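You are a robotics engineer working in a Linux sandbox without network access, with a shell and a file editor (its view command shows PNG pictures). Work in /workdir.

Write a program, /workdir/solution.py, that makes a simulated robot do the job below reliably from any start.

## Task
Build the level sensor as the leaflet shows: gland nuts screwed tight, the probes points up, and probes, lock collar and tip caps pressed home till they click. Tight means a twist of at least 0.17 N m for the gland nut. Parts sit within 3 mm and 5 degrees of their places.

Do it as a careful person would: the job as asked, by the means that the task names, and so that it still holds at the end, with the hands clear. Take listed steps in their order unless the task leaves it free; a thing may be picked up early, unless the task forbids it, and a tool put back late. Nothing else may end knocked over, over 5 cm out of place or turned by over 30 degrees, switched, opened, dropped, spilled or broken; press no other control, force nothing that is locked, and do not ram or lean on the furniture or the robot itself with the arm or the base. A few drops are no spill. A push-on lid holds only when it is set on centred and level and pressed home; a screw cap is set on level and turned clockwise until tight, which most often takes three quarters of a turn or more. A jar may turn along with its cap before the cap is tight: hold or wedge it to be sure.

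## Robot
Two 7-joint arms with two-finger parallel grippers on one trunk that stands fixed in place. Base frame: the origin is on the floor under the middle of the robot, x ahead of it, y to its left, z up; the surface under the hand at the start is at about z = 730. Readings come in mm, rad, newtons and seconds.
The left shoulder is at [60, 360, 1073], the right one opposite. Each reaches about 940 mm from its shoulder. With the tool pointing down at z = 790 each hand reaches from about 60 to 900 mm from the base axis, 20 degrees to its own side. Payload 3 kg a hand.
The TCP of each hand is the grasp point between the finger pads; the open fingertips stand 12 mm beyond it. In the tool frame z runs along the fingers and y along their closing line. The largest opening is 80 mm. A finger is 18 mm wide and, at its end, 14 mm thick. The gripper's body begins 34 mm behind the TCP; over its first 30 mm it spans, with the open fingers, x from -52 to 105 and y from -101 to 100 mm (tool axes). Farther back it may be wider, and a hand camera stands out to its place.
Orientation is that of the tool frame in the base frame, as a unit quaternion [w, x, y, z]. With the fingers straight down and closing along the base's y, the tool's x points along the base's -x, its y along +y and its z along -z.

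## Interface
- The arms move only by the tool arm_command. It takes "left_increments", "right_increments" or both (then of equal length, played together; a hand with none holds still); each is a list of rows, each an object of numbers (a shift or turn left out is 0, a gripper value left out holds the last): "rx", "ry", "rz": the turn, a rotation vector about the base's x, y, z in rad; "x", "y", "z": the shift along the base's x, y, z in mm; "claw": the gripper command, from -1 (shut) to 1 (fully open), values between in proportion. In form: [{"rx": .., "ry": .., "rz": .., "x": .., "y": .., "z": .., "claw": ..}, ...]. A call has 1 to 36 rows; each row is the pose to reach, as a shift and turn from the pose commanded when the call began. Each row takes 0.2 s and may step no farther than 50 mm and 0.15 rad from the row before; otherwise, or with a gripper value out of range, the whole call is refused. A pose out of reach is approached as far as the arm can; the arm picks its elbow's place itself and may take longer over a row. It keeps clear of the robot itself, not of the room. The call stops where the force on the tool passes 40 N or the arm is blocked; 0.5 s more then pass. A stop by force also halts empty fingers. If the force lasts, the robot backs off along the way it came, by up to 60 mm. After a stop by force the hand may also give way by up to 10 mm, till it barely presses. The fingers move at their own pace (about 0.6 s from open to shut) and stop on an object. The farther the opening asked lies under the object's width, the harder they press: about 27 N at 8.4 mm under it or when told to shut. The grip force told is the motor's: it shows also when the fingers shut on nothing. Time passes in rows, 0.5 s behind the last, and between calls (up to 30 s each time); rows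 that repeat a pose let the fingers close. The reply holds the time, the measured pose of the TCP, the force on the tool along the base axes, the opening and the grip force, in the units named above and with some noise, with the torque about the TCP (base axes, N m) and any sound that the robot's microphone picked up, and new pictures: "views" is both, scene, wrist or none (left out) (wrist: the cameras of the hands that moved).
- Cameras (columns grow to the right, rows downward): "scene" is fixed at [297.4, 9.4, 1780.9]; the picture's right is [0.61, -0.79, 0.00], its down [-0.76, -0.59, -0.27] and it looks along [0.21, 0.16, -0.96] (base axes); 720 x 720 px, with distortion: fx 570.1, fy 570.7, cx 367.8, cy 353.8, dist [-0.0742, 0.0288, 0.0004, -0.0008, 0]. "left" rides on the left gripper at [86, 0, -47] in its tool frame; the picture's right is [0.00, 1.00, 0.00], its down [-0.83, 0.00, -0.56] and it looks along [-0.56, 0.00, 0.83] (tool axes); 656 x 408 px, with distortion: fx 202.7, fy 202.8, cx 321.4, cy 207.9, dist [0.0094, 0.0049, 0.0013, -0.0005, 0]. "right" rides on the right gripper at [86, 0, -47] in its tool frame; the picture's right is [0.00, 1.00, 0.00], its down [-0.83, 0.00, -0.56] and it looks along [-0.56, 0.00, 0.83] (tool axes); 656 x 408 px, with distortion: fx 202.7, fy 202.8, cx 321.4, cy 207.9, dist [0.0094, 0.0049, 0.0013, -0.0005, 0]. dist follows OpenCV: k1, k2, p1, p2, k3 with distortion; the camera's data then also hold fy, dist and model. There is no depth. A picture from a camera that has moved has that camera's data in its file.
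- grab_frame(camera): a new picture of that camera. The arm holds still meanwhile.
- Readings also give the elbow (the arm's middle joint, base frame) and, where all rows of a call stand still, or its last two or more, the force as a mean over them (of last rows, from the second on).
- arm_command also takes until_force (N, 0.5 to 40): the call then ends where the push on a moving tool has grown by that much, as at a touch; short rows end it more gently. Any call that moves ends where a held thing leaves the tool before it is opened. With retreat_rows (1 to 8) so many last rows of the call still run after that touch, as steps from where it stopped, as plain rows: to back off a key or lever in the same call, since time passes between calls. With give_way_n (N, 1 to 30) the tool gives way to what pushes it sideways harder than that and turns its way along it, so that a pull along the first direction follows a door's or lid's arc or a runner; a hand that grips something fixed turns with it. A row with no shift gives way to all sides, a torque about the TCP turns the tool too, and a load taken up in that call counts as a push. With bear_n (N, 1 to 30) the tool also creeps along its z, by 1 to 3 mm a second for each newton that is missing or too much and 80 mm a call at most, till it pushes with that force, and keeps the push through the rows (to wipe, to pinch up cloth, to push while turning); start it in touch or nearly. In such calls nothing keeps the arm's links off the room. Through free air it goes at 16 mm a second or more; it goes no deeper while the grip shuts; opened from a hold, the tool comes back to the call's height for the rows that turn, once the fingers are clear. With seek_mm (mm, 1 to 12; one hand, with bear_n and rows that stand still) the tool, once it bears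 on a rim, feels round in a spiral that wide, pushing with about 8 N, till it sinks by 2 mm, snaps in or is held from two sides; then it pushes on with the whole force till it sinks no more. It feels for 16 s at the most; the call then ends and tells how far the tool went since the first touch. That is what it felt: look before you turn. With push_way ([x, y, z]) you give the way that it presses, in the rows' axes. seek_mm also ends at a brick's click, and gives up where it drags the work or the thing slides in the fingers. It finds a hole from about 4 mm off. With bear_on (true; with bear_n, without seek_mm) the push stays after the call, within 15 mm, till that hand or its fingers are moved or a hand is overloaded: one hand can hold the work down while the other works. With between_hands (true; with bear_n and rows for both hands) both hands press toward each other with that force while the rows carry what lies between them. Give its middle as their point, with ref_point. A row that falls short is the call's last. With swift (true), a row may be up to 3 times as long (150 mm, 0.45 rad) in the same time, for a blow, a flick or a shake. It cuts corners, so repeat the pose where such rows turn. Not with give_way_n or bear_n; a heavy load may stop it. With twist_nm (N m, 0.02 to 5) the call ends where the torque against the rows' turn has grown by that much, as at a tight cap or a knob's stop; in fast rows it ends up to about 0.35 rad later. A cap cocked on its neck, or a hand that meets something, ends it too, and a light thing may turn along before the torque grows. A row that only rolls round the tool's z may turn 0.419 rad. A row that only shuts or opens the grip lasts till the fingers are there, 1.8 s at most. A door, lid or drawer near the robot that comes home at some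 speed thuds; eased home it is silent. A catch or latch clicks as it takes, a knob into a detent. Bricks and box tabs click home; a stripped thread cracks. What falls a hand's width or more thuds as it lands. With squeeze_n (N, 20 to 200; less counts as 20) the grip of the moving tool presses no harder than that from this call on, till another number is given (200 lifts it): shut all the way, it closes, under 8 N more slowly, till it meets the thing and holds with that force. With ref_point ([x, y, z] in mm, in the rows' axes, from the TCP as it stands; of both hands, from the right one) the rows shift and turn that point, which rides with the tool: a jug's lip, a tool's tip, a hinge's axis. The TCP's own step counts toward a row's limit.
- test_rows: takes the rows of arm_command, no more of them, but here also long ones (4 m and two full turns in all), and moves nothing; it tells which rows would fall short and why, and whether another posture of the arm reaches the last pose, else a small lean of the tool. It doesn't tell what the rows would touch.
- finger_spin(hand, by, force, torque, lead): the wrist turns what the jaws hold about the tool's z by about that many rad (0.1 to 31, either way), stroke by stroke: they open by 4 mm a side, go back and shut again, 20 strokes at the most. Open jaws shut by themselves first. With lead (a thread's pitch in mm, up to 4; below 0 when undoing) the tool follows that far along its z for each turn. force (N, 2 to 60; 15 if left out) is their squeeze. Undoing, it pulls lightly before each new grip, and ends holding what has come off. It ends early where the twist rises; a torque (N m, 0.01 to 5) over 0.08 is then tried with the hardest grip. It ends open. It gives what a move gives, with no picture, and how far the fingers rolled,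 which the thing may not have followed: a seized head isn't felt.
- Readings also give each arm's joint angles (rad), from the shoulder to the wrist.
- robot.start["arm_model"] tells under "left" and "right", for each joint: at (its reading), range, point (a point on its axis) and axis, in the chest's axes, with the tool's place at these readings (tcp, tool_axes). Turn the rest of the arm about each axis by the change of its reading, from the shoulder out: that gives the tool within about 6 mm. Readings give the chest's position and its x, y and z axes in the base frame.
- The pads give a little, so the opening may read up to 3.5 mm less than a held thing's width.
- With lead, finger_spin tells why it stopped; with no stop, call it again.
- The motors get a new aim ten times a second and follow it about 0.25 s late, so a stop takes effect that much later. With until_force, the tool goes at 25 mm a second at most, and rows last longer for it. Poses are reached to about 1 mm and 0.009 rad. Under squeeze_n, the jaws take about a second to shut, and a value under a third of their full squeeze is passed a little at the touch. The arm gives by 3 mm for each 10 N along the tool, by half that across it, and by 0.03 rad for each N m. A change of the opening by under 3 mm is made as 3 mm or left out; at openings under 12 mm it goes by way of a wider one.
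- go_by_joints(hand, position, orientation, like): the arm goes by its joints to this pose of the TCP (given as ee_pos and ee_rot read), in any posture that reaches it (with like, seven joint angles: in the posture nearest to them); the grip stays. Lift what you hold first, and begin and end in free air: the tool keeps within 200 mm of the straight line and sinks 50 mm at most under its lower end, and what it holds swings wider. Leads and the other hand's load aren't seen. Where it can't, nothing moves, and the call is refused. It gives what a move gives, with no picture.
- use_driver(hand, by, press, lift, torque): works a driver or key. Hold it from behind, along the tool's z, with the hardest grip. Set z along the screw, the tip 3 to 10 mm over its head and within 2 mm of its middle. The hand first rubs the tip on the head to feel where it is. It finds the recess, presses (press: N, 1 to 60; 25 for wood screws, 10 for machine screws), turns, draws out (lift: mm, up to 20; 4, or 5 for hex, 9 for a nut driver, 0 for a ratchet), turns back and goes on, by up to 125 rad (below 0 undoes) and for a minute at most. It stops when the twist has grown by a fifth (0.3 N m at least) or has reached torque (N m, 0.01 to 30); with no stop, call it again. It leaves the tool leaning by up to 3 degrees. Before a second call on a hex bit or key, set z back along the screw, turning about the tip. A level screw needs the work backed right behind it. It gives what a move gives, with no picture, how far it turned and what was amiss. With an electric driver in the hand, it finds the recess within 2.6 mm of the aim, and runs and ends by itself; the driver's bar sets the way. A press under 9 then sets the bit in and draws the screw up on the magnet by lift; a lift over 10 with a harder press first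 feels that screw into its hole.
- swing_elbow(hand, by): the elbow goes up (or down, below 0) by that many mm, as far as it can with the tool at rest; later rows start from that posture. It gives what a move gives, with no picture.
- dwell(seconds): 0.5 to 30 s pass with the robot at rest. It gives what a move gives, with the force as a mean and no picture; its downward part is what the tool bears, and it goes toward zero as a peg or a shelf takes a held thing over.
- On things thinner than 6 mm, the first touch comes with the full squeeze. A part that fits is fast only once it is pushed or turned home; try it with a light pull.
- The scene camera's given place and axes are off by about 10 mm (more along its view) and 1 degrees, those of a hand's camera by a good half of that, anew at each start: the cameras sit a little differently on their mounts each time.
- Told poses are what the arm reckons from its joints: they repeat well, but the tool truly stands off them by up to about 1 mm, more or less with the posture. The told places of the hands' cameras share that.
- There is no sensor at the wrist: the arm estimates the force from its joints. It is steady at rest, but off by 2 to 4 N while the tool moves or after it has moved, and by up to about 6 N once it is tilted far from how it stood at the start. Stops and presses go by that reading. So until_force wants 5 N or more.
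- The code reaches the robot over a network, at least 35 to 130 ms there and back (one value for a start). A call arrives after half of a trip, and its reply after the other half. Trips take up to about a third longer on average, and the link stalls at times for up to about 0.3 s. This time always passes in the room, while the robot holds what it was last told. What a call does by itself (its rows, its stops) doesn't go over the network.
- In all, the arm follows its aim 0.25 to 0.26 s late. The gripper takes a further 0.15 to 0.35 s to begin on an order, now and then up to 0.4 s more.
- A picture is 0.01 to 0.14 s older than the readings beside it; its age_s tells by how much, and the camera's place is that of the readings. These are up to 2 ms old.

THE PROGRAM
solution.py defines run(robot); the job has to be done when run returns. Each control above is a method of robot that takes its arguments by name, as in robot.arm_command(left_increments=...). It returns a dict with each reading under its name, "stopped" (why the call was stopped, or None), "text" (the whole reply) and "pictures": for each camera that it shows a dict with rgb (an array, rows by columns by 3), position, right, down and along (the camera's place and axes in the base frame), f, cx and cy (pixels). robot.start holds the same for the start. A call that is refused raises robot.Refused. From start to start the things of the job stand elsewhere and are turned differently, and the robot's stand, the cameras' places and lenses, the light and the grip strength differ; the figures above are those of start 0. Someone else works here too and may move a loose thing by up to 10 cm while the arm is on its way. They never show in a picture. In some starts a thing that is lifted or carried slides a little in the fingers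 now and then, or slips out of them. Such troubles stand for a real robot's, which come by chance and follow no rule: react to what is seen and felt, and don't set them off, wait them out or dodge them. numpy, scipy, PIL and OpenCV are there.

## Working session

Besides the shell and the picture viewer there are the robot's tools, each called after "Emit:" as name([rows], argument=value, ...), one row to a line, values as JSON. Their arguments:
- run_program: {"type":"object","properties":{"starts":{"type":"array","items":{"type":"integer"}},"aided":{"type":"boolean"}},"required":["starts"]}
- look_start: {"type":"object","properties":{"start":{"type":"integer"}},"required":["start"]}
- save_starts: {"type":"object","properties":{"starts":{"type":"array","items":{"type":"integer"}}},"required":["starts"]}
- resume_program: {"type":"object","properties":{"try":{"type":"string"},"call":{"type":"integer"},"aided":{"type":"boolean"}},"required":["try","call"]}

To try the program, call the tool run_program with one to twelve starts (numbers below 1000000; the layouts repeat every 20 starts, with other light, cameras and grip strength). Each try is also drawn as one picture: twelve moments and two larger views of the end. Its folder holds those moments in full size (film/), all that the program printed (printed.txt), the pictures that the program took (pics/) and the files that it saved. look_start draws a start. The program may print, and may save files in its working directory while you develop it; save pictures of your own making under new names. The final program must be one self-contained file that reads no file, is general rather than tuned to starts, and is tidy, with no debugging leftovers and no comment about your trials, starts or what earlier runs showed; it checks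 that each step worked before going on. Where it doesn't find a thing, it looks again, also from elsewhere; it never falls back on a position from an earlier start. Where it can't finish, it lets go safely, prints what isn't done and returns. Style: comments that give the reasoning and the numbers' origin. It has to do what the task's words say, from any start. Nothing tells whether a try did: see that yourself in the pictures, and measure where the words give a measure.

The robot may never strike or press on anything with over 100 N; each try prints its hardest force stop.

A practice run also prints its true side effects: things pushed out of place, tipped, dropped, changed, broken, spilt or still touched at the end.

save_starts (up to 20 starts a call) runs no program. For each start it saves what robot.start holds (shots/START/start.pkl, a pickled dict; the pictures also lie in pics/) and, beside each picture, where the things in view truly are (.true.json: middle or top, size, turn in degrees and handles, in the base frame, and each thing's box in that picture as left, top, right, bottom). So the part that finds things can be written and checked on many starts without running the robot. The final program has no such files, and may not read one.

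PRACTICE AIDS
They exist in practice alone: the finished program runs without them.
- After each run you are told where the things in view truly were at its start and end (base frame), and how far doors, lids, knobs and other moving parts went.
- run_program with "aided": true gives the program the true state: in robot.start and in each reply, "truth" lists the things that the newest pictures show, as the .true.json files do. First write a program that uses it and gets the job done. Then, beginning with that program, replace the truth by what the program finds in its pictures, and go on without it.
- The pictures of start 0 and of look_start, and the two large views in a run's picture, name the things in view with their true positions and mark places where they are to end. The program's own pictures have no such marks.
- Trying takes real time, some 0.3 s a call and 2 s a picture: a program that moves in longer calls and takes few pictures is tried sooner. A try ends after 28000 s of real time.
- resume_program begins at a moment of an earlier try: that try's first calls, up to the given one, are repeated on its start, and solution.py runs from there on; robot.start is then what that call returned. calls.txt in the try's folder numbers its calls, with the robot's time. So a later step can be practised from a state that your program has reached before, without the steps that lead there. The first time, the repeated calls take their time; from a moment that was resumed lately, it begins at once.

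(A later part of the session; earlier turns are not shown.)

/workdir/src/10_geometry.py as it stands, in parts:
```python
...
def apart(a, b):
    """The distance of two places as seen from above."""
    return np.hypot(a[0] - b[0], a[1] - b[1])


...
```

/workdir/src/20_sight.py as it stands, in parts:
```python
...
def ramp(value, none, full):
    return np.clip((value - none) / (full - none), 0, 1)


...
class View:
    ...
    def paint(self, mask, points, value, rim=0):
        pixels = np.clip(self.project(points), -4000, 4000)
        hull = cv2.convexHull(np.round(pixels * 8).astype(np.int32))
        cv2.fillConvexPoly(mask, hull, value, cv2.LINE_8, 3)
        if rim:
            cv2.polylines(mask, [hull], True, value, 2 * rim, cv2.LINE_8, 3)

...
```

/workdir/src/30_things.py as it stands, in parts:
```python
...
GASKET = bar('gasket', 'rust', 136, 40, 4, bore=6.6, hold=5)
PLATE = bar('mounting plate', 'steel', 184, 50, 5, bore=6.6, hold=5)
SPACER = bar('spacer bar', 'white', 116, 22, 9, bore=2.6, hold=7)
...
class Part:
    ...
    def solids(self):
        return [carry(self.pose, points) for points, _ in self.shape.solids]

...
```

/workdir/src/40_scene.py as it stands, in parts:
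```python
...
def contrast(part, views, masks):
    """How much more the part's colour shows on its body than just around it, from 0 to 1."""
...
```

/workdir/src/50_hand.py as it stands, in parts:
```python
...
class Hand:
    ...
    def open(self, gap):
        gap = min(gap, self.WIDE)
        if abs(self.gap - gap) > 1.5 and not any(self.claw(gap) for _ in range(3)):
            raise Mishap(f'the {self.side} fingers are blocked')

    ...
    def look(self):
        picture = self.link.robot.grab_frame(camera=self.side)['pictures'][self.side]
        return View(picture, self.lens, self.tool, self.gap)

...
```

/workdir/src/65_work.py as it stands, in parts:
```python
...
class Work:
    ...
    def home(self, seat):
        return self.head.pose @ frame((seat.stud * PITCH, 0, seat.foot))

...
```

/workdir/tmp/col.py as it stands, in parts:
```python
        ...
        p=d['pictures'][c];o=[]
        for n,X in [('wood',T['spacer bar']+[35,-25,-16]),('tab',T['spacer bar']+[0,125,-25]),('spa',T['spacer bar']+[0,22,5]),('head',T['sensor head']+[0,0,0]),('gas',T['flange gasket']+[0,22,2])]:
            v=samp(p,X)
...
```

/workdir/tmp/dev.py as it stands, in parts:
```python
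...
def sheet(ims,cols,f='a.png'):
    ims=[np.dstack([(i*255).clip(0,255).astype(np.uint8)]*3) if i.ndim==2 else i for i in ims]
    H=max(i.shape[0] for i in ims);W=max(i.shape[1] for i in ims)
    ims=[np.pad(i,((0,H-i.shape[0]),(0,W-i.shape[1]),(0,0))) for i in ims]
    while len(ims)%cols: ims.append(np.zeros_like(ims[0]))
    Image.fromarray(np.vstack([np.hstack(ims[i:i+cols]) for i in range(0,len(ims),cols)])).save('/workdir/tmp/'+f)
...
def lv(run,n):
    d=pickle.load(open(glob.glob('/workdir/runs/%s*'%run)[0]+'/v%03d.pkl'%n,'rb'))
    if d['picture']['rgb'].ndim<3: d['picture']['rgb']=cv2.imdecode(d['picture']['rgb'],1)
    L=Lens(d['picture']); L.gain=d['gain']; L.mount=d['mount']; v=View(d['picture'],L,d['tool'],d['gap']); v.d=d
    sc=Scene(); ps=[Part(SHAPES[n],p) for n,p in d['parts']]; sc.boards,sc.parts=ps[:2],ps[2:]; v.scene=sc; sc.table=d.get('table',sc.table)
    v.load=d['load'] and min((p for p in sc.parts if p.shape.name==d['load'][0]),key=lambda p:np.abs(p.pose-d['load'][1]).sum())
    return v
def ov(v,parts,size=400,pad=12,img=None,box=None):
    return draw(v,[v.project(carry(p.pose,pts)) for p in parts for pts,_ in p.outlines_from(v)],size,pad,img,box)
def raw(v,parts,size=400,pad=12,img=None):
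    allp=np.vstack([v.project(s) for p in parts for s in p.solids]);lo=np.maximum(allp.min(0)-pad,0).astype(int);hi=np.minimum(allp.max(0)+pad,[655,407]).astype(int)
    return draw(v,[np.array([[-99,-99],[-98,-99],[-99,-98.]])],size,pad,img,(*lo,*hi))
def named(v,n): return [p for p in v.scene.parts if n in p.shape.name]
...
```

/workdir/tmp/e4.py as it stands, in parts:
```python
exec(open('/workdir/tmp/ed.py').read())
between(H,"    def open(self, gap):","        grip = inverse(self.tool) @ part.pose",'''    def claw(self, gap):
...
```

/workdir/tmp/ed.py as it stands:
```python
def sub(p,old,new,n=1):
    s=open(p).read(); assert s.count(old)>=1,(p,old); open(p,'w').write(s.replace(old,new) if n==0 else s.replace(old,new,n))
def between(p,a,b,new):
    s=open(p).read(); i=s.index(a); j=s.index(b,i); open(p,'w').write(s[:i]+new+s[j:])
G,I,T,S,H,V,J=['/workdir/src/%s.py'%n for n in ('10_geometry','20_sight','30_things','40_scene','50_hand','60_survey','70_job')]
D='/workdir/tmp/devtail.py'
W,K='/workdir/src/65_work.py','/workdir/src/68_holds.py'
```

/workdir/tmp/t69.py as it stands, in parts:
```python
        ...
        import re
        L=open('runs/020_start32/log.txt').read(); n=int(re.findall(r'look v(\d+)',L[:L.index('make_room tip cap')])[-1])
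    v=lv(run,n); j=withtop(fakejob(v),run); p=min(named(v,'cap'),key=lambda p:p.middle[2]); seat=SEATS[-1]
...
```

```bash
cd /workdir && cat src/40_scene.py
```

```text
# ---------------------------------------------------------------------------
# The scene: all that is known to be on the table.
# ---------------------------------------------------------------------------

Fit = namedtuple('Fit', 'part score')

SEEN = 0.4   # fits to the real parts score 0.5 to 0.8, fits to anything else under 0.35


class Scene:
    def __init__(self):
        self.boards, self.parts = [], []
        self.astray = []   # parts that were dropped, or weren't seen where they had been
        self.table = np.array([[-2e3, -2e3], [2e3, 2e3]])   # its near right and far left corner

    def lose(self, part):
        self.parts.remove(part)
        self.astray.append(part)
        part.sought = False

    def regain(self, part, pose):
        self.astray = [other for other in self.astray if other is not part]
        self.parts = [other for other in self.parts if other is not part] + [part]
        part.pose = pose

    def move_board(self, plank, pose):
        """Put a board in another place, along with what stands on it."""
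        change = pose @ inverse(plank.pose)
        for part in self.parts + self.astray:
            if (np.abs(carry(inverse(plank.pose), part.middle)[:2]) < (130, 125)).all():
                part.pose = change @ part.pose
        plank.pose = pose

    def within_room(self, points):
        """Walls stand behind and left of the table, and a rack right of its far half."""
        (near, right), far_left = self.table
        in_rack = (points[:, 0] > near + 380) & (points[:, 1] < right)
        return not ((points[:, :2] > far_left - 10).any() or in_rack.any())

    def ground(self, without=()):
        """The relief of all that is broad enough for a part to rest on."""
        broad = [thing for thing in self.boards + self.parts
                 if not thing.shape.round and thing.shape is not LEAFLET and thing not in without]
        return Relief([thing.solids[0] for thing in broad], 0.5)

    def on_table(self, points):
        return ((points[..., :2] > self.table[0] + 8) & (points[..., :2] < self.table[1])).all(-1)

    def solids(self, without=()):
        """The convex pieces that block the view. The thin pins don't, and parts may stand on them."""
        return ([solid for each in self.boards for solid in each.solids[1:] if np.ptp(solid[:, 0]) > 5]
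                + [solid for part in self.parts if part not in without for solid in part.solids])

    def relief(self, margin, without=()):
        unseen = [part for part in self.astray if part.stands_tall]   # they may well be there all the same
        return Relief([carry(thing.pose, points) for thing in self.boards + self.parts + unseen
                       if thing not in without for points in thing.shape.bulk], margin)

    def masks(self, part, views, without=()):
        """For each view, the pixels where nothing is in front of the part."""
        solids, masks = self.solids(without), []
        for view in views:
            eye = view.camera()[:3, 3]
            masks.append(view.clear_of([solid for solid in solids if hides(solid, part, eye)]))
        return masks

    def fit(self, part, views, doubt, masks=None, pivot=None, reaches=(6, 3, 2, 2)):
        """Move a copy of the part onto its edges in the views. `doubt` is how far it may
        shift along and turn about the axes of `pivot`; those of the base if left out."""
        masks = masks or self.masks(part, views, [part])
        pivot = frame(part.middle) if pivot is None else pivot
        local = inverse(pivot) @ part.pose
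        drawn = {view: part.outlines_from(view) for view in views}

        def outlines(x, view):
            pose = pivot @ nudge(x) @ local
            return [(view.project(carry(pose, points)), material) for points, material in drawn[view]]

        x, on_edges = adjust(outlines, doubt, views, masks, reaches)
        moved = Part(part.shape, pivot @ nudge(x) @ local)
        return Fit(moved, on_edges * np.sqrt((streak if part.shape is PROBE else contrast)(moved, views, masks)))

    def slots(self, plank):
        """The parts as they stand on a board before anything has been taken from it."""
        return [Part(shape, plank.pose @ frame(place, 90)) for shape, *place in SLOTS[plank.shape]]

    def discover(self, shape, middle, reach, views, count):
        """Up to `count` things of this shape that the scene doesn't hold yet."""
        spots = self.spots(shape, middle, reach, views, 2 * count + 1)
        spots += [[part] for plank in self.boards for part in self.slots(plank)
                  if part.shape is shape and apart(part.middle, middle) < reach]
        found, ground = [], self.ground()
        for part, score in sorted((self.best(guesses, views) for guesses in spots), key=lambda fit: -fit.score):
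            known = any(other.contains(part.middle, 5 * (other.shape is shape))
                        for other in self.parts + found if other.shape is not LEAFLET)
            possible = self.on_table(part.middle) and part.middle[2] > ground.at(part.middle) - 2
            if score > SEEN and possible and not known:
                found.append(part)
        return found[:count]

    def spots(self, shape, middle, reach, views, count, without=()):
        """Where the colour of this shape gathers, as lists of the poses that it may have there."""
        alike = [part.solids[0] for part in self.parts if part not in without and part.shape in (shape, LEAFLET)]
        if shape is CAP:
            alike += [solid for plank in self.boards for solid, (_, material) in zip(plank.solids, plank.shape.solids)
                      if material == 'black']
        masks, ground = [view.clear_of(alike) for view in views], self.ground(without)
        if not shape.small and shape is not HEAD:
            return [[part] for part in self.hunt(shape, middle, reach, views, masks, count, without)]

        if shape is HEAD:   # slanting views smear it out; where all of them agree, it is
            chart = Chart(middle, reach, 4)
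            layer = np.mean([chart.of('blue', TABLE + z, views, masks) for z in (4, 22, 40)], 0) ** 2
            found = chart.peaks(lambda yaw: chart.cover(layer, yaw, HEAD.length, HEAD.width),
                                range(0, 180, 5), 15, count)
            return [[resting(HEAD, place, TABLE, yaw)] for score, place, yaw in found if score > 0.12]

        chart = Chart(middle, reach, 2)
        layer = chart.of(shape.material, ground.at(chart.xy) + shape.width / 2, views, masks)
        found = chart.peaks(lambda yaw: chart.patch(layer, yaw, 0.9 * shape.size, 0.9 * shape.width, 6),
                            range(0, 180, 15), 15, count)
        return [[resting(shape, place, ground.at(place), *attitude)
                 for attitude in [(0, 0), (0, 180), *itertools.product(yaw + np.arange(0, 360, 45), (45, 90))]]
                for score, place, yaw in found if score > 0.12]

    def hunt(self, shape, middle, reach, views, masks, count, without):
        """A long thing may lean any way. Lay it through pairs of points that have its colour, and
        let the best of these trials climb to where the colour is on its body and not round it."""
        material, chance = 'glint' if shape is PROBE else shape.material, np.random.default_rng(0)
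        rim = np.array([shape.size / 2 + 6, shape.width / 2 + 4, 0])
        body = block((0.48 * -shape.size, 0.48 * shape.size), np.array([-0.3, 0.3]) * shape.width, (0, 0), 9)
        halo = block(*np.c_[-rim, rim], 9)
        halo, props = halo[(np.abs(halo[:, :2]) > rim[:2] - 0.1).any(1)], self.relief(3, without)
        ground = self.ground(without)

        def colour(points):
            possible = (points[..., 2] > ground.at(points) - 2) & self.on_table(points)
            return np.where(possible, likeness(material, points, views, masks), -0.3)

        def merit(places, turns):
            on, around = (places[:, None] + np.einsum('nij,mj->nmi', turns.as_matrix(), each) for each in (body, halo))
            afloat = (on[..., 2] - props.at(on)).min(1) - shape.width / 2
            return colour(on).mean(1) - likeness(material, around, views, masks).mean(1) - ramp(afloat, 2, 60)

        points = chance.uniform((-reach, -reach, 0), (reach, reach, 1), (1000, 1000, 3)) + (*middle[:2], 0)
        points[..., 2] = ground.at(points) + 0.5 * shape.size * points[..., 2] ** 2   # most of a thing lies low
        points = points.reshape(-1, 3)[np.argsort(-colour(points).ravel())[:1200]]
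        first, second = points[chance.integers(len(points), size=(2, 20000))]
        x, y, z = (second - first).T
        turns = Rotation.from_euler('ZYX', np.c_[np.arctan2(y, x), -np.arctan2(z, np.hypot(x, y)),
                                                 chance.uniform(-1.6, 1.6, len(x))])
        places = (first + second) / 2
        order = np.argsort(-merit(places, turns))
        order = order[np.sort(np.unique(np.round(places[order] / 25), axis=0, return_index=True)[1])[:30]]
        places, turns = places[order], turns[order]
        for scale in np.geomspace(1, 0.15, 12):
            steps = scale * chance.normal(0, (25, 1 + shape.width / 8, 4, 0.5, 0.06, 0.06), (len(order), 60, 6))
            steps *= chance.random(steps.shape) < 0.5
            steps[:, 0], parents = 0, np.repeat(np.arange(len(order)), 60)
            shifts, twists = np.split(steps.reshape(-1, 6), 2, axis=1)
            places = places[parents] + turns[parents].apply(shifts)
            turns = turns[parents] * Rotation.from_rotvec(twists)
            merits = merit(places, turns)
            order = merits.reshape(-1, 60).argmax(1) + 60 * np.arange(len(order))
            places, turns, merits = places[order], turns[order], merits[order]

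        found = []
        for index in np.argsort(-merits):
            pose = pose_of(places[index], turns[int(index)].as_matrix())
            pose = pose @ frame(tilt=90) if shape.round else pose @ frame(roll=180 * (pose[2, 2] < 0))
            part = Part(shape, pose @ frame((0, 0, -shape.height / 2)))
            if merits[index] > 0.15 and all(np.linalg.norm(part.middle - other.middle) > 25 for other in found):
                found.append(part)
        return found[:count]

    def best(self, guesses, views, without=()):
        """The best fit that comes of these guesses at one thing."""
        shape = guesses[0].shape
        masks = self.masks(guesses[0], views, without)
        tipping = 20 if shape.small else 6
        doubt = (4, 4, 4, tipping, tipping, 20)
        if shape is PROBE and guesses[0].stands_tall:   # holder and head keep it upright; lines near it mislead
            guesses = [Part(shape, frame(guess.middle + (x, y, -shape.height / 2)))
                       for guess in guesses for x, y in itertools.product((0, -2.5, 2.5), repeat=2)]
            doubt = (2, 2, 0, 0, 0, 0)
        fits = [self.fit(guess, views, doubt, masks, reaches=(7, 4, 3) if shape.width < 30 else (12, 8, 5, 3))
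                for guess in guesses]
        fits = [self.fit(fit.part, views, doubt, masks, reaches=(4, 3, 2, 2))
                for fit in sorted(fits, key=lambda fit: -fit.score)[:3]]
        best = max(fits, key=lambda fit: fit.score)
        if best.part.stands_tall:
            return best

        # Most things stand or lie level; the pictures have to show it clearly if one doesn't.
        fits = [best]
        if shape.round:
            fits.append(self.fit(best.part.end_for_end(), views, doubt, masks, reaches=(3, 2, 2)))
        ranked, ground = [(fit.score, fit) for fit in fits], self.ground(without)
        props = ground if shape.small else self.relief(0.5, without)
        for part in [fit.part for fit in fits] + (guesses if len(guesses) == 1 else []):
            tilt = 90 * round(tilt_of(part.pose) / 90) if shape.round else 0
            under = props.at(part.middle + (0 if shape.small else 0.6) * (carry(part.pose, shape.skin) - part.middle))
            level = resting(shape, part.middle, under[under < part.middle[2] + 4].max(initial=TABLE),
                            bearing(part.axis if shape.round else part.pose[:, 0]), tilt)
            fit = self.fit(level, views, (3, 3, 0.7, 0, 0, 10), masks, reaches=(4, 3, 2, 2))
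            if abs(fit.part.middle[2] - level.middle[2]) < 2.5:
                fit.part.pose[2, 3] = level.pose[2, 3]
            ranked.append((fit.score + ({0: 0.06, 90: 0.04, 180: 0}[tilt] if shape.round else 0.1), fit))
        thinnest = min(shape.width, shape.height)
        sunk = [fit for _, fit in ranked if fit.part.middle[2] - thinnest / 2 < ground.at(fit.part.middle) - 2]
        return max(ranked, key=lambda pair: pair[0] - any(pair[1] is fit for fit in sunk))[1]


def hides(solid, part, eye):
    """Whether the solid is in front of the part: it is on the eye's side of the plane that parts them best."""
    own = part.solids[0]
    ring = np.array([heading(yaw) for yaw in range(0, 360, 15)])
    normals = np.vstack([UP, -UP, ring, (ring if part.shape.round else ring[:, ::-1]) @ part.pose[:3, :3].T])
    near, far = (solid @ normals.T).min(0), (own @ normals.T).max(0)
    best = np.argmax(near - far)
    if near[best] - far[best] < -2.5:   # one is threaded through the other
        return np.ptp(solid[:, :2], axis=0).max() > np.ptp(own[:, :2], axis=0).max() and part.shape is not PROBE
    return eye @ normals[best] > far[best]


def contrast(part, views, masks):
    """How much more the part's colour shows on its body than just around it, from 0 to 1."""
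    inside, around = [], []
    for view, mask in zip(views, masks):
        zones = np.zeros_like(mask)
        view.paint(zones, part.solids[0], 1, rim=3)
        view.paint(zones, part.solids[0], 2)
        inside.append(view.look(part.shape.material)[zones * mask == 2])
        around.append(view.look(part.shape.material)[zones * mask == 1])
    inside, around = np.concatenate(inside), np.concatenate(around)
    return max(inside.mean() - around.mean(), 0) if len(inside) and len(around) else 0


def streak(part, views, masks):
    """A probe mirrors its surroundings and has no colour of its own. This tells how
    much of it differs in the same way from what is on its left and on its right."""
    axis = carry(part.pose, np.outer(spread(0, part.shape.height - 8, 3), UP))
    differences = []
    for view, mask in zip(views, masks):
        pixels = view.project(axis)
        aside = unit(np.cross(axis - view.camera()[:3, 3], part.axis))
        aside = view.project(axis + aside * part.shape.width / 2) - pixels
        aside *= 1 + 2 / np.maximum(np.linalg.norm(aside, axis=1), 0.1)[:, None]   # two pixels beyond its edge
        on, left, right = (view.colours(pixels + side * aside) for side in (0, -1, 1))
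        differences.append(((on - left) * (on - right)).sum(1)[sample(mask, pixels) > 0])
    differences = np.concatenate(differences)
    return ramp(differences, 20, 150).sum() / max(len(differences), 15)


def by_its_ends(probe, views, masks):
    """Shift a fallen probe lengthwise, and turn it end for end if need be, till the width that the views show
    along it falls off as it should: at once at the foot, over 7.5 mm at the point. The score is about 1."""
    along, shifts = np.arange(-50, 250, 0.5), np.arange(-40, 40.1, 0.5)
    axis, merits = carry(probe.pose, np.outer(along, UP)), np.zeros((2, len(shifts)))
    for view, mask in zip(views, masks):
        eye = view.camera()[:3, 3]
        aside = unit(np.cross(axis - eye, probe.axis))
        pixels = view.project(axis[:, None] + spread(-6, 6, 0.25)[:, None] * aside[:, None])
        pale = view.colours(pixels)[..., ::2].min(2)
        width = ramp(pale - np.maximum(pale[:, :4].mean(1), pale[:, -4:].mean(1))[:, None], 12, 60).sum(1) / 4
        for turned_round, (end, inward) in itertools.product((0, 1), ((0, 1), (PROBE.height, -1))):
            depth = inward * (along - end - shifts[:, None])
            window = (sample(mask, pixels).min(1) > 0) & (np.abs(depth - 5) < 11)
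            model = window * np.interp(depth, (-0.5, 0.5, 7.5), (0, 1 if (end > 0) == turned_round else 0.3, 1))
            explained, flat = ((each @ width) ** 2 / ((each ** 2).sum(1) + 1e-9) for each in (model, 1. * window))
            sharpness = min(120 / np.linalg.norm(carry(probe.pose, UP * end) - eye), 1) ** 2
            merits[turned_round] += sharpness * (explained - flat) / (window @ width ** 2 + 15)
    turned_round, index = np.unravel_index(np.argmax(merits), merits.shape)
    moved = Part(PROBE, probe.pose @ frame(UP * shifts[index]))
    return Fit(moved.end_for_end() if turned_round else moved, merits.max())


class Relief:
    """The height of the things over each mm of the table, widened by a margin. A hand that
    is above it can also come and go straight up."""

    CORNER, SIZE = np.array([0, -700]), np.array([1200, 1800])

    def __init__(self, solids, margin):
        self.top = np.full(self.SIZE, TABLE, np.float32)
        for solid in sorted(solids, key=lambda solid: solid[:, 2].max()):
            hull = cv2.convexHull(np.round((solid[:, :2] - self.CORNER)[:, ::-1] * 8).astype(np.int32))
            cv2.fillConvexPoly(self.top, hull, solid[:, 2].max(), cv2.LINE_8, 3)
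            cv2.polylines(self.top, [hull], True, solid[:, 2].max(), round(2 * margin), cv2.LINE_8, 3)

    def at(self, points):
        cells = np.clip(np.round(points[..., :2] - self.CORNER).astype(int), 0, self.SIZE - 1)
        return self.top[cells[..., 0], cells[..., 1]]

    def depth_of(self, points):
        return np.max(self.at(points) - points[:, 2])


# Palm, plug, camera and wrist in tool axes, as points so close that no probe slips between them.
HAND_BOXES = (((-32, 32), (-103, 103), (-160, -34)), ((-53, -25), (-21, 21), (-110, -44)),
              ((25, 106), (-24, 24), (-110, -34)), ((-60, 60), (-60, 60), (-270, -160)))
HAND_BODY, HAND_CORNERS = (np.vstack([block(*box, step) for box in HAND_BOXES]) for step in (6, 300))
FOREARM = np.vstack([rod(55, spread(-60, 130, 24), (-back, 0)) for back in (0, 70, 140)])


@lru_cache(maxsize=None)
def finger_points(gap):
    return np.vstack([block(*box, 3) for box in finger_boxes(gap)])


class Clearance:
    """Tells how far a hand has to be raised to be clear of the scene. Its body, which is known less
    well than the fingers, keeps a wider margin, and the arm, which picks its own posture, the widest."""

    def __init__(self, scene, margin, without=(), hand=None):
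        self.near, self.wide = (scene.relief(each, without) for each in (margin, margin + min(margin + 1, 6)))
        self.hand, self.widest = hand, hand and scene.relief(min(10 + 8 * margin, 100), without)

    def lift(self, stance, gaps, load=()):
        pose = stance.pose
        points = np.vstack([finger_points(round(gap)) for gap in gaps] + [np.reshape(load, (-1, 3))])
        return max(self.near.depth_of(carry(pose, points)) + 0.7, self.wide.depth_of(carry(pose, HAND_BODY)) + 3,
                   self.widest.depth_of(self.hand.forearm_points(stance)) + 12 if self.hand else -np.inf)
```

```bash
cd /workdir && cat > tmp/t70.py <<'E'
exec(open('/workdir/tmp/dev.py').read())
vs=[lv('021_start53',n) for n in (100,101)]
sc=vs[1].scene; p=named(vs[1],'green')[0]
masks=sc.masks(p,vs,[p])
f=sc.fit(p,vs,(1,1,2,1,1,1),masks,reaches=(4,3,2,2)); print(f.score,f.part.middle,contrast(f.part,vs,masks))
ims=[raw(v,[p],400,40) for v in vs]+[ov(v,[f.part],400,40) for v in vs]+[raw(v,[p],400,40,img=v.look(p.shape.material)) for v in vs]
v=lv('021_start46',1); v2=lv('021_start46',2)
sheet(ims,4)
sheet([v.rgb[::-1,::-1].clip(0,255).astype(np.uint8),v2.rgb[::-1,::-1].clip(0,255).astype(np.uint8)],2,'b.png')
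E
python tmp/t70.py
```

```text
0.2684866154896277 [465.99 173.78 863.29] 0.15638386
```

View /workdir/tmp/a.png

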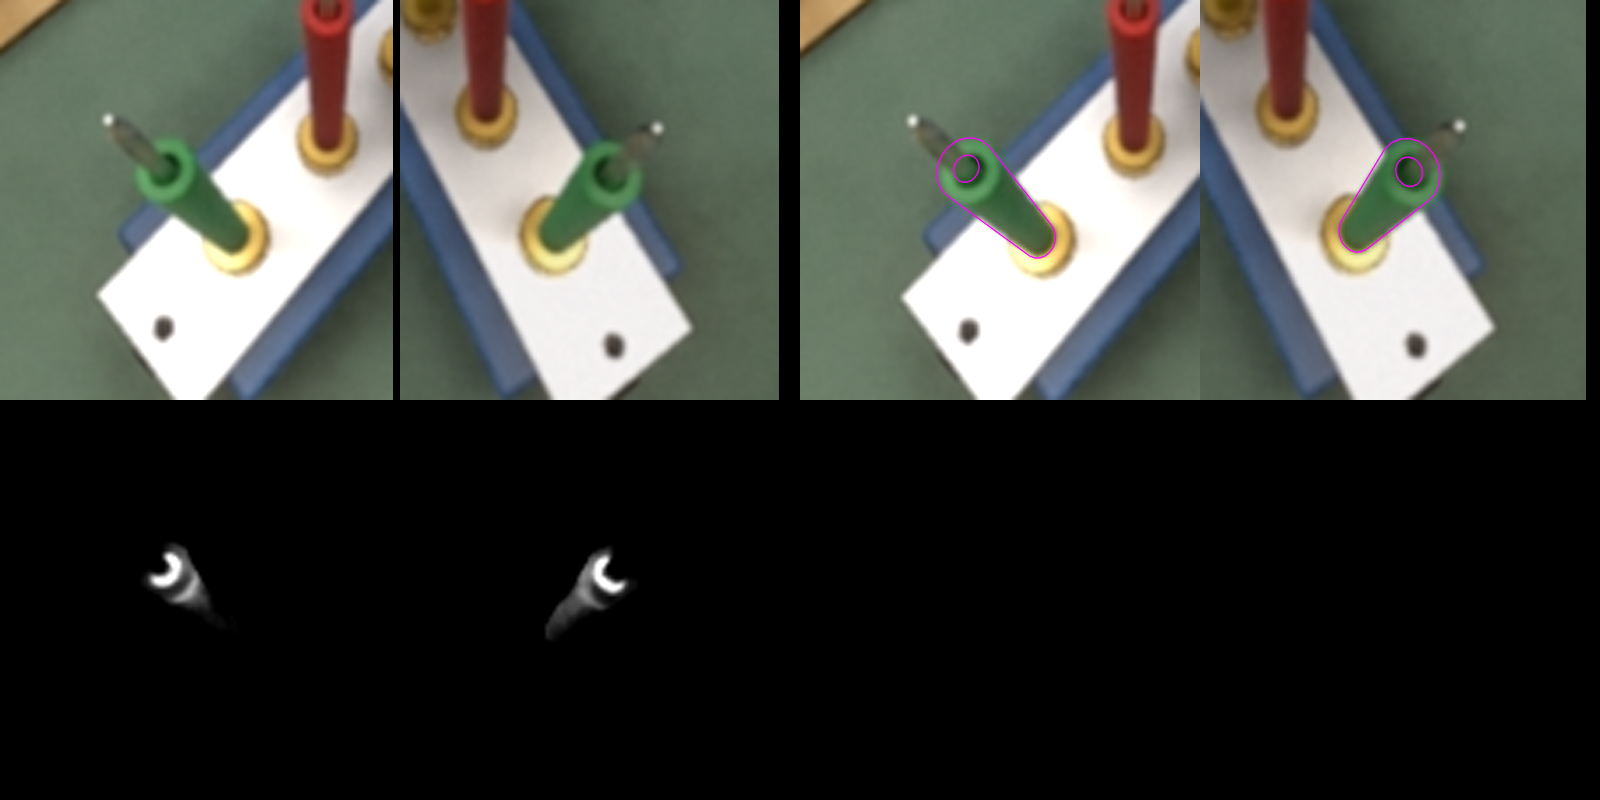

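View /workdir/tmp/b.png

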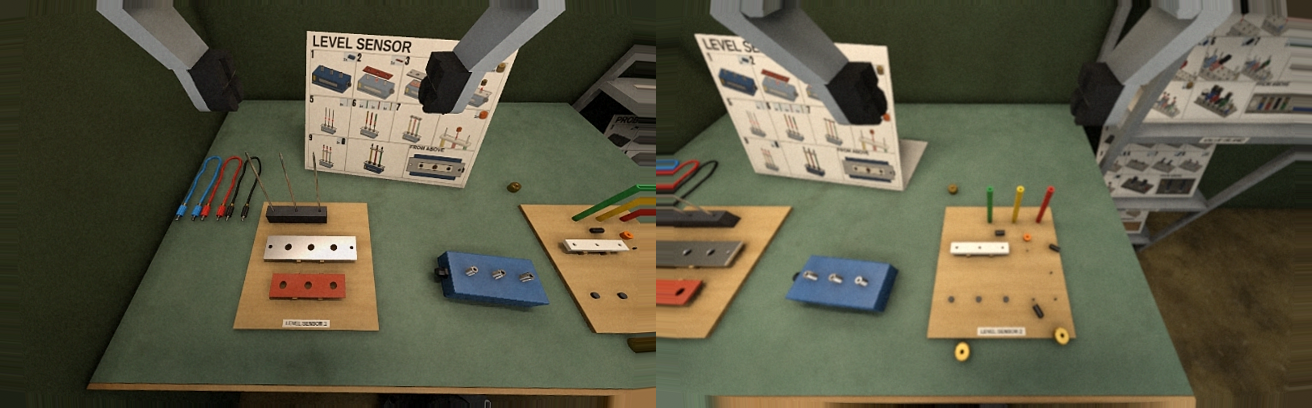

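```bash
cd /workdir && sed -n 1,135p src/20_sight.py
```

```text
# ---------------------------------------------------------------------------
# Seeing. Colours say roughly where a thing is; its outlines say exactly.
# ---------------------------------------------------------------------------

TABLE_RGB = np.array([100., 118., 98.])   # every camera is balanced to show the table so


def ramp(value, none, full):
    return np.clip((value - none) / (full - none), 0, 1)


def hue_near(view, red, blue, red_reach, blue_reach):
    off = np.hypot((view.red - red) / red_reach, (view.blue - blue) / blue_reach)
    return ramp(off, 1.4, 0.6)


def glint(view):
    """Thin light lines: a probe that has fallen mirrors the ceiling. Table and wood are alike in this mix."""
    pale = cv2.GaussianBlur(view.rgb[..., ::2].min(2), (0, 0), 0.6)
    return ramp(cv2.morphologyEx(pale, cv2.MORPH_TOPHAT, cv2.getStructuringElement(cv2.MORPH_ELLIPSE, (11, 11))), 6, 30)


def black(view):
    """Dark and colourless. Wood in the hand's shadow comes close to that, but is no darker than what is round it."""
    shade = view.light / cv2.morphologyEx(view.light, cv2.MORPH_CLOSE, np.ones((21, 21)))
    not_table = np.maximum(ramp(view.red, -0.12, -0.03), ramp(view.light, 0.3, 0.18))
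    not_wood = np.maximum(ramp(view.blue, -0.4, -0.28), ramp(shade, 0.75, 0.55))
    dull = ramp(view.red, 0.55, 0.35) * ramp(view.blue, -0.8, -0.55)
    return ramp(view.light, 0.68, 0.45) * dull * not_table * not_wood


# How much each pixel looks like a material, from 0 to 1. red and blue are
# log(R/G) and log(B/G), which shade hardly changes; light is G over the table's G.
LOOKS = {
    'table': lambda v: hue_near(v, -0.17, -0.18, 0.11, 0.11) * ramp(v.light, 0.35, 0.55),
    'wood': lambda v: hue_near(v, 0.21, -0.43, 0.14, 0.17) * ramp(v.light, 0.5, 0.7),
    'white': lambda v: hue_near(v, 0.02, -0.07, 0.14, 0.15) * ramp(v.light, 0.9, 1.2),
    'steel': lambda v: hue_near(v, 0.02, -0.1, 0.11, 0.17) * ramp(v.light, 0.3, 0.5),
    'glint': glint,
    'blue': lambda v: ramp(v.blue - v.red, 0.15, 0.4),
    'rust': lambda v: hue_near(v, 0.8, -0.37, 0.3, 0.3),
    'brass': lambda v: (np.maximum(ramp(v.blue, -0.5, -0.65), ramp(v.blue, -0.2, -0.3) * ramp(v.light, 1.6, 1.8))
                        * ramp(v.red, -0.28, -0.15) * ramp(v.red + 0.35 * v.blue, 0.22, 0.12)),
    'orange': lambda v: ramp(v.red + 0.35 * v.blue, 0.09, 0.18) * ramp(v.blue, -0.5, -0.62),
    'yellow': lambda v: ramp(v.blue, -0.8, -1.4) * ramp(abs(v.red - 0.25), 0.35, 0.2),
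    'red': lambda v: ramp(v.red, 0.6, 1.0) * ramp(v.blue, -0.85, -0.6),
    'green': lambda v: ramp(v.red, -0.25, -0.55) * ramp(v.blue, -0.4, -0.65),
    'black': black,
}

# The mix of R, G and B that is higher inside an outline than around it. A mix is
# linear, so blur doesn't move the edge. None takes any step in colour.
EDGES = {
    'wood': (1, -1, 0), 'blue': (-1, 0, 1), 'black': (-0.4, -0.4, -0.2), 'white': (0, 0, 1),
    'rust': (1, -1, 0), 'orange': (1, -1, 0), 'red': (1, -1, 0), 'green': (-1, 0.7, -0.3),
    'yellow': (0.4, 0.4, -1), 'stud': (1, 0, -1), 'hole': (-0.4, -0.4, -0.2), 'steel': None, 'brass': None,
}


class Lens:
    """What is learnt about one hand's camera and holds for all its pictures."""

    def __init__(self, picture):
        self.matrix = np.array([[picture['f'], 0, picture['cx']], [0, picture['fy'], picture['cy']], [0, 0, 1.]])
        self.size = picture['rgb'].shape[1::-1]
        self.maps = cv2.initUndistortRectifyMap(self.matrix, np.array(picture['dist'], float), None,
                                                self.matrix, self.size, cv2.CV_32FC1)
        self.gain = np.ones(3)
        self.mount = np.zeros(6)   # from the told place of the camera to the true one


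class View:
    """An undistorted picture, with the pose and the opening of the hand that took it."""

    def __init__(self, picture, lens, tool, gap):
        self.lens, self.tool, self.gap = lens, tool, gap
        self.told = pose_of(picture['position'], np.array([picture[k] for k in ('right', 'down', 'along')]).T)
        self.raw = cv2.remap(picture['rgb'].astype(np.float32), *lens.maps, cv2.INTER_CUBIC,
                             borderMode=cv2.BORDER_REPLICATE).clip(0, 255)
        self.balance()

    def balance(self):
        self.rgb = self.raw * self.lens.gain.astype(np.float32)
        r, g, b = cv2.split(cv2.GaussianBlur(self.rgb, (0, 0), 0.6) + 4)   # the 4 calms the grain in the dark
        self.red, self.blue, self.light = np.log(r / g), np.log(b / g), g / (TABLE_RGB[1] + 4)
        self.looks = {}

    def look(self, material):
        if material not in self.looks:
            self.looks[material] = LOOKS[material](self).astype(np.float32)
        return self.looks[material]

    def colours(self, pixels):
        return np.stack([sample(self.rgb[..., i], pixels) for i in range(3)], -1)

    def camera(self, mount=None):
        return self.told @ nudge(self.lens.mount if mount is None else mount)

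    def project(self, points, mount=None):
        seen = carry(inverse(self.camera(mount)), points)
        seen[..., 2] = np.maximum(seen[..., 2], 5)
        return (seen @ self.lens.matrix.T)[..., :2] / seen[..., 2:]

    def paint(self, mask, points, value, rim=0):
        pixels = np.clip(self.project(points), -4000, 4000)
        hull = cv2.convexHull(np.round(pixels * 8).astype(np.int32))
        cv2.fillConvexPoly(mask, hull, value, cv2.LINE_8, 3)
        if rim:
            cv2.polylines(mask, [hull], True, value, 2 * rim, cv2.LINE_8, 3)

    def clear_of(self, pieces=(), fingers=True):
        """The mask of the pixels that show neither the hand nor these convex pieces."""
        mask = np.zeros(self.rgb.shape[:2], np.uint8)
        mask[5:-26, 7:-7] = 1   # the rims are made up by undistorting; the palm shows in the last rows
        for box in finger_boxes(self.gap) if fingers else ():
            self.paint(mask, carry(self.tool, block(*box)), 0, 3)
        for piece in pieces:
            self.paint(mask, piece, 0, 2)
        return mask


def sample(image, pixels):
    return map_coordinates(image, [pixels[..., 1], pixels[..., 0]], order=1, mode='constant')


def likeness(material, points, views, masks, unseen=0.):
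    """How much the points, a grid or a list of rows of them, look like the material in the views that show
    them. A thing that is nearer or farther falls on other points in each view, and so fades."""
    total = count = 0
    for view, mask in zip(views, masks):
        pixels = view.project(points).astype(np.float32)
        shown = cv2.remap(mask, pixels, None, cv2.INTER_NEAREST)
        total = total + shown * cv2.remap(view.look(material), pixels, None, cv2.INTER_LINEAR)
        count = count + shown
    return np.where(count, total / np.maximum(count, 1 + (len(views) > 2)), unseen).astype(np.float32)
```

```bash
cd /workdir && cat > tmp/t71.py <<'E'
exec(open('/workdir/tmp/dev.py').read())
import re
# colours on the green sleeve in its seat, and of the table, over runs
for d in sorted(glob.glob('runs/02[01]_start*')):
    L=open(d+'/log.txt').read()
    if 'DONE green' not in L: continue
    run=os.path.basename(d); ns=[int(x) for x in re.findall(r'look v(\d+)',L[:L.index('DONE green')])[-2:]]
    vs=[lv(run,n) for n in ns]; sc=vs[1].scene; ps=named(vs[1],'green')
    if not ps: continue
    p=ps[0]; masks=sc.masks(p,vs,[p]); f=sc.fit(p,vs,(1,1,2,1,1,1),masks,reaches=(4,3,2,2))
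    cs=[]
    for v,m in zip(vs,masks):
        z=np.zeros_like(m); v.paint(z,f.part.solids[0],1); z=cv2.erode(z,np.ones((5,5))); cs.append(v.rgb[z*m>0])
    c=np.vstack(cs).astype(float); ch=c/c.sum(1,keepdims=True)
    tb=vs[0].rgb[vs[0].look('table')>0.5].astype(float); tc=tb/tb.sum(1,keepdims=True)
    print(run,'%.2f %.2f'%(f.score,contrast(f.part,vs,masks)),np.median(c,0),np.percentile(ch[:,1],(10,50,90)),np.median(ch,0),'table',np.percentile(tc[:,1],(50,99)))
E
python tmp/t71.py
```

```text
020_start26 0.55 0.43 [ 44.66 101.4   53.52] [0.45 0.51 0.56] [0.22 0.51 0.28] table [0.37 0.38]
020_start28 0.51 0.57 [29.24 65.9  28.21] [0.48 0.53 0.57] [0.23 0.53 0.23] table [0.37 0.38]
020_start30 0.56 0.50 [46.58 95.92 48.77] [0.44 0.5  0.57] [0.24 0.5  0.26] table [0.37 0.39]
020_start32 0.54 0.44 [44.92 85.13 44.43] [0.44 0.49 0.56] [0.25 0.49 0.26] table [0.37 0.39]
020_start35 0.42 0.30 [50.91 90.18 51.46] [0.43 0.46 0.55] [0.26 0.46 0.26] table [0.38 0.38]
020_start36 0.52 0.42 [47.91 91.02 49.5 ] [0.44 0.49 0.57] [0.25 0.49 0.26] table [0.37 0.38]
020_start41 0.59 0.53 [33.26 65.78 33.21] [0.44 0.5  0.54] [0.25 0.5  0.25] table [0.37 0.38]
020_start42 0.58 0.53 [33.82 70.99 35.58] [0.44 0.51 0.56] [0.23 0.51 0.25] table [0.37 0.38]
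020_start43 0.41 0.26 [47.1  77.98 47.5 ] [0.42 0.46 0.54] [0.26 0.46 0.27] table [0.37 0.39]
020_start45 0.56 0.53 [42.19 80.12 43.88] [0.44 0.51 0.55] [0.24 0.51 0.25] table [0.37 0.39]
020_start47 0.53 0.43 [ 55.02 108.26  56.75] [0.44 0.49 0.56] [0.24 0.49 0.27] table [0.37 0.38]
021_start28 0.49 0.56 [28.39 64.97 28.23] [0.47 0.54 0.57] [0.23 0.54 0.23] table [0.37 0.38]
021_start44 0.62 0.62 [34.93 82.69 38.69] [0.48 0.53 0.6 ] [0.21 0.53 0.25] table [0.37 0.39]
021_start46 0.44 0.32 [42.86 74.98 41.87] [0.41 0.47 0.55] [0.27 0.47 0.26] table [0.38 0.39]
021_start49 0.60 0.59 [33.42 74.79 35.89] [0.46 0.52 0.56] [0.23 0.52 0.25] table [0.37 0.39]
021_start51 0.59 0.48 [46.32 96.79 50.93] [0.45 0.5  0.57] [0.24 0.5  0.26] table [0.37 0.38]
021_start54 0.56 0.55 [33.72 75.08 38.85] [0.46 0.52 0.56] [0.22 0.52 0.26] table [0.37 0.38]
021_start56 0.51 0.42 [42.84 81.1  43.04] [0.44 0.49 0.56] [0.25 0.49 0.26] table [0.38 0.39]
021_start58 0.41 0.30 [46.82 82.79 46.2 ] [0.42 0.47 0.55] [0.26 0.47 0.27] table [0.38 0.38]
021_start59 0.59 0.55 [31.66 67.47 31.62] [0.45 0.52 0.56] [0.24 0.52 0.24] table [0.38 0.38]
```

```bash
cd /workdir && python - <<'E'
exec(open('tmp/ed.py').read())
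sub(I,"ramp(v.red, -0.25, -0.55) * ramp(v.blue, -0.4, -0.65)","ramp(v.red, -0.27, -0.48) * ramp(v.blue, -0.27, -0.48)")
E
cat > tmp/t72.py <<'E'
exec(open('/workdir/tmp/dev.py').read())
import re
keys=[('flange gasket','gasket',0),('mounting plate','plate',1),('gland nut at','nut',2),('gland nut in','nut',3),('gland nut on','nut',4),('yellow','yellow',8),('red sl','red',9),('green','green',10),('spacer','spacer',11)]
print([k[0] for k in keys])
for d in sorted(glob.glob('runs/02[01]_start*')):
    L=open(d+'/log.txt').read(); run=os.path.basename(d); out=[]
    for k,nm,si in keys:
        if 'DONE '+k not in L: continue
        ns=[int(x) for x in re.findall(r'look v(\d+)',L[:L.index('DONE '+k)])[-2:]]
        vs=[lv(run,n) for n in ns]; sc=vs[1].scene; w=Work(None,sc,named(vs[1],'head')[0]); hm=w.home(SEATS[si]); ps=named(vs[1],nm)
        if not ps: out.append(-1); continue
        p=min(ps,key=lambda p:apart(p.foot,hm[:3,3])); p.pose=hm; masks=sc.masks(p,vs,[p]); f=sc.fit(p,vs,(1,1,2,1,1,1),masks,reaches=(4,3,2,2)); out.append(f.score)
    print(run,np.array(out))
E
python tmp/t72.py
```

```text
['flange gasket', 'mounting plate', 'gland nut at', 'gland nut in', 'gland nut on', 'yellow', 'red sl', 'green', 'spacer']
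020_start26 [0.71 0.6  0.62 0.61 0.48 0.63 0.7  0.6 ]
020_start28 [0.7  0.54 0.68 0.68 0.31 0.53 0.55 0.63]
020_start30 [0.68 0.57 0.65 0.68 0.52 0.58 0.67 0.61]
020_start32 [0.73 0.7  0.69 0.63 0.52 0.63 0.65 0.69]
020_start35 [0.7  0.67 0.7  0.65 0.45 0.45 0.56 0.67]
020_start36 [0.69 0.63 0.63 0.66 0.54 0.59 0.63 0.57]
020_start41 [0.71 0.59 0.67 0.68 0.45 0.55 0.65 0.67]
020_start42 [0.7  0.65 0.68 0.52 0.43 0.51 0.67 0.64]
020_start43 [0.7  0.71 0.64 0.65 0.47 0.59 0.57 0.64]
020_start44 []
020_start45 [0.74 0.7  0.68 0.49 0.44 0.57 0.63 0.65]
020_start47 [0.74 0.75 0.66 0.66 0.51 0.57 0.67 0.49]
021_start28 [0.67 0.56 0.64 0.69 0.34 0.56 0.54 0.58]
021_start40 [0.73 0.63]
021_start44 [0.72 0.72 0.66 0.68 0.6  0.66 0.67 0.58]
021_start46 [0.62 0.47 0.68 0.6  0.45 0.42 0.54 0.64]
021_start49 [0.74 0.66 0.68 0.69 0.51 0.54 0.67 0.66]
021_start51 [0.73 0.67 0.66 0.69 0.51 0.68 0.71 0.51]
021_start53 [ 0.74  0.66  0.66  0.61  0.5   0.57 -1.    0.5 ]
021_start54 [0.72 0.63 0.62 0.64 0.45 0.47 0.65 0.67]
021_start56 [0.74 0.65 0.71 0.58 0.49 0.62 0.63 0.67]
021_start57 [0.73 0.62]
021_start58 [0.66 0.71 0.68 0.66 0.49 0.5  0.55 0.69]
021_start59 [0.71 0.65 0.69 0.61 0.45 0.57 0.65 0.64]
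```

```bash
cd /workdir && cat > tmp/t73.py <<'E'
exec(open('/workdir/tmp/dev.py').read())
import re
ims=[]
for run in ('020_start28','020_start42'):
    L=open('runs/'+run+'/log.txt').read()
    ns=[int(x) for x in re.findall(r'look v(\d+)',L[:L.index('DONE yellow')])[-2:]]
    vs=[lv(run,n) for n in ns]; sc=vs[1].scene; p=named(vs[1],'yellow')[0]
    masks=sc.masks(p,vs,[p]); f=sc.fit(p,vs,(1,1,2,1,1,1),masks,reaches=(4,3,2,2)); print(f.score,contrast(f.part,vs,masks))
    ims+=[ov(v,[f.part],300,25) for v in vs]+[raw(v,[p],300,25,img=v.look(p.shape.material)) for v in vs]
    for v in vs:
        z=np.zeros(v.light.shape,np.uint8); v.paint(z,f.part.solids[0],1); z=cv2.erode(z,np.ones((3,3))); print(np.percentile(v.red[z>0],(10,50,90)),np.percentile(v.blue[z>0],(10,50,90)),np.percentile(v.light[z>0],(10,50,90)))
sheet(ims,4)
E
python tmp/t73.py
```

```text
0.31064450700745494 0.20350944
[0.12 0.18 0.2 ] [-1.2  -0.97 -0.61] [0.98 1.2  1.48]
[0.11 0.17 0.21] [-1.14 -0.86 -0.55] [0.9  1.09 1.5 ]
0.4300802228959252 0.28502613
[0.09 0.16 0.18] [-1.07 -0.8  -0.53] [0.81 0.94 1.23]
[0.12 0.17 0.19] [-1.59 -1.14 -0.77] [0.87 0.93 1.08]
```

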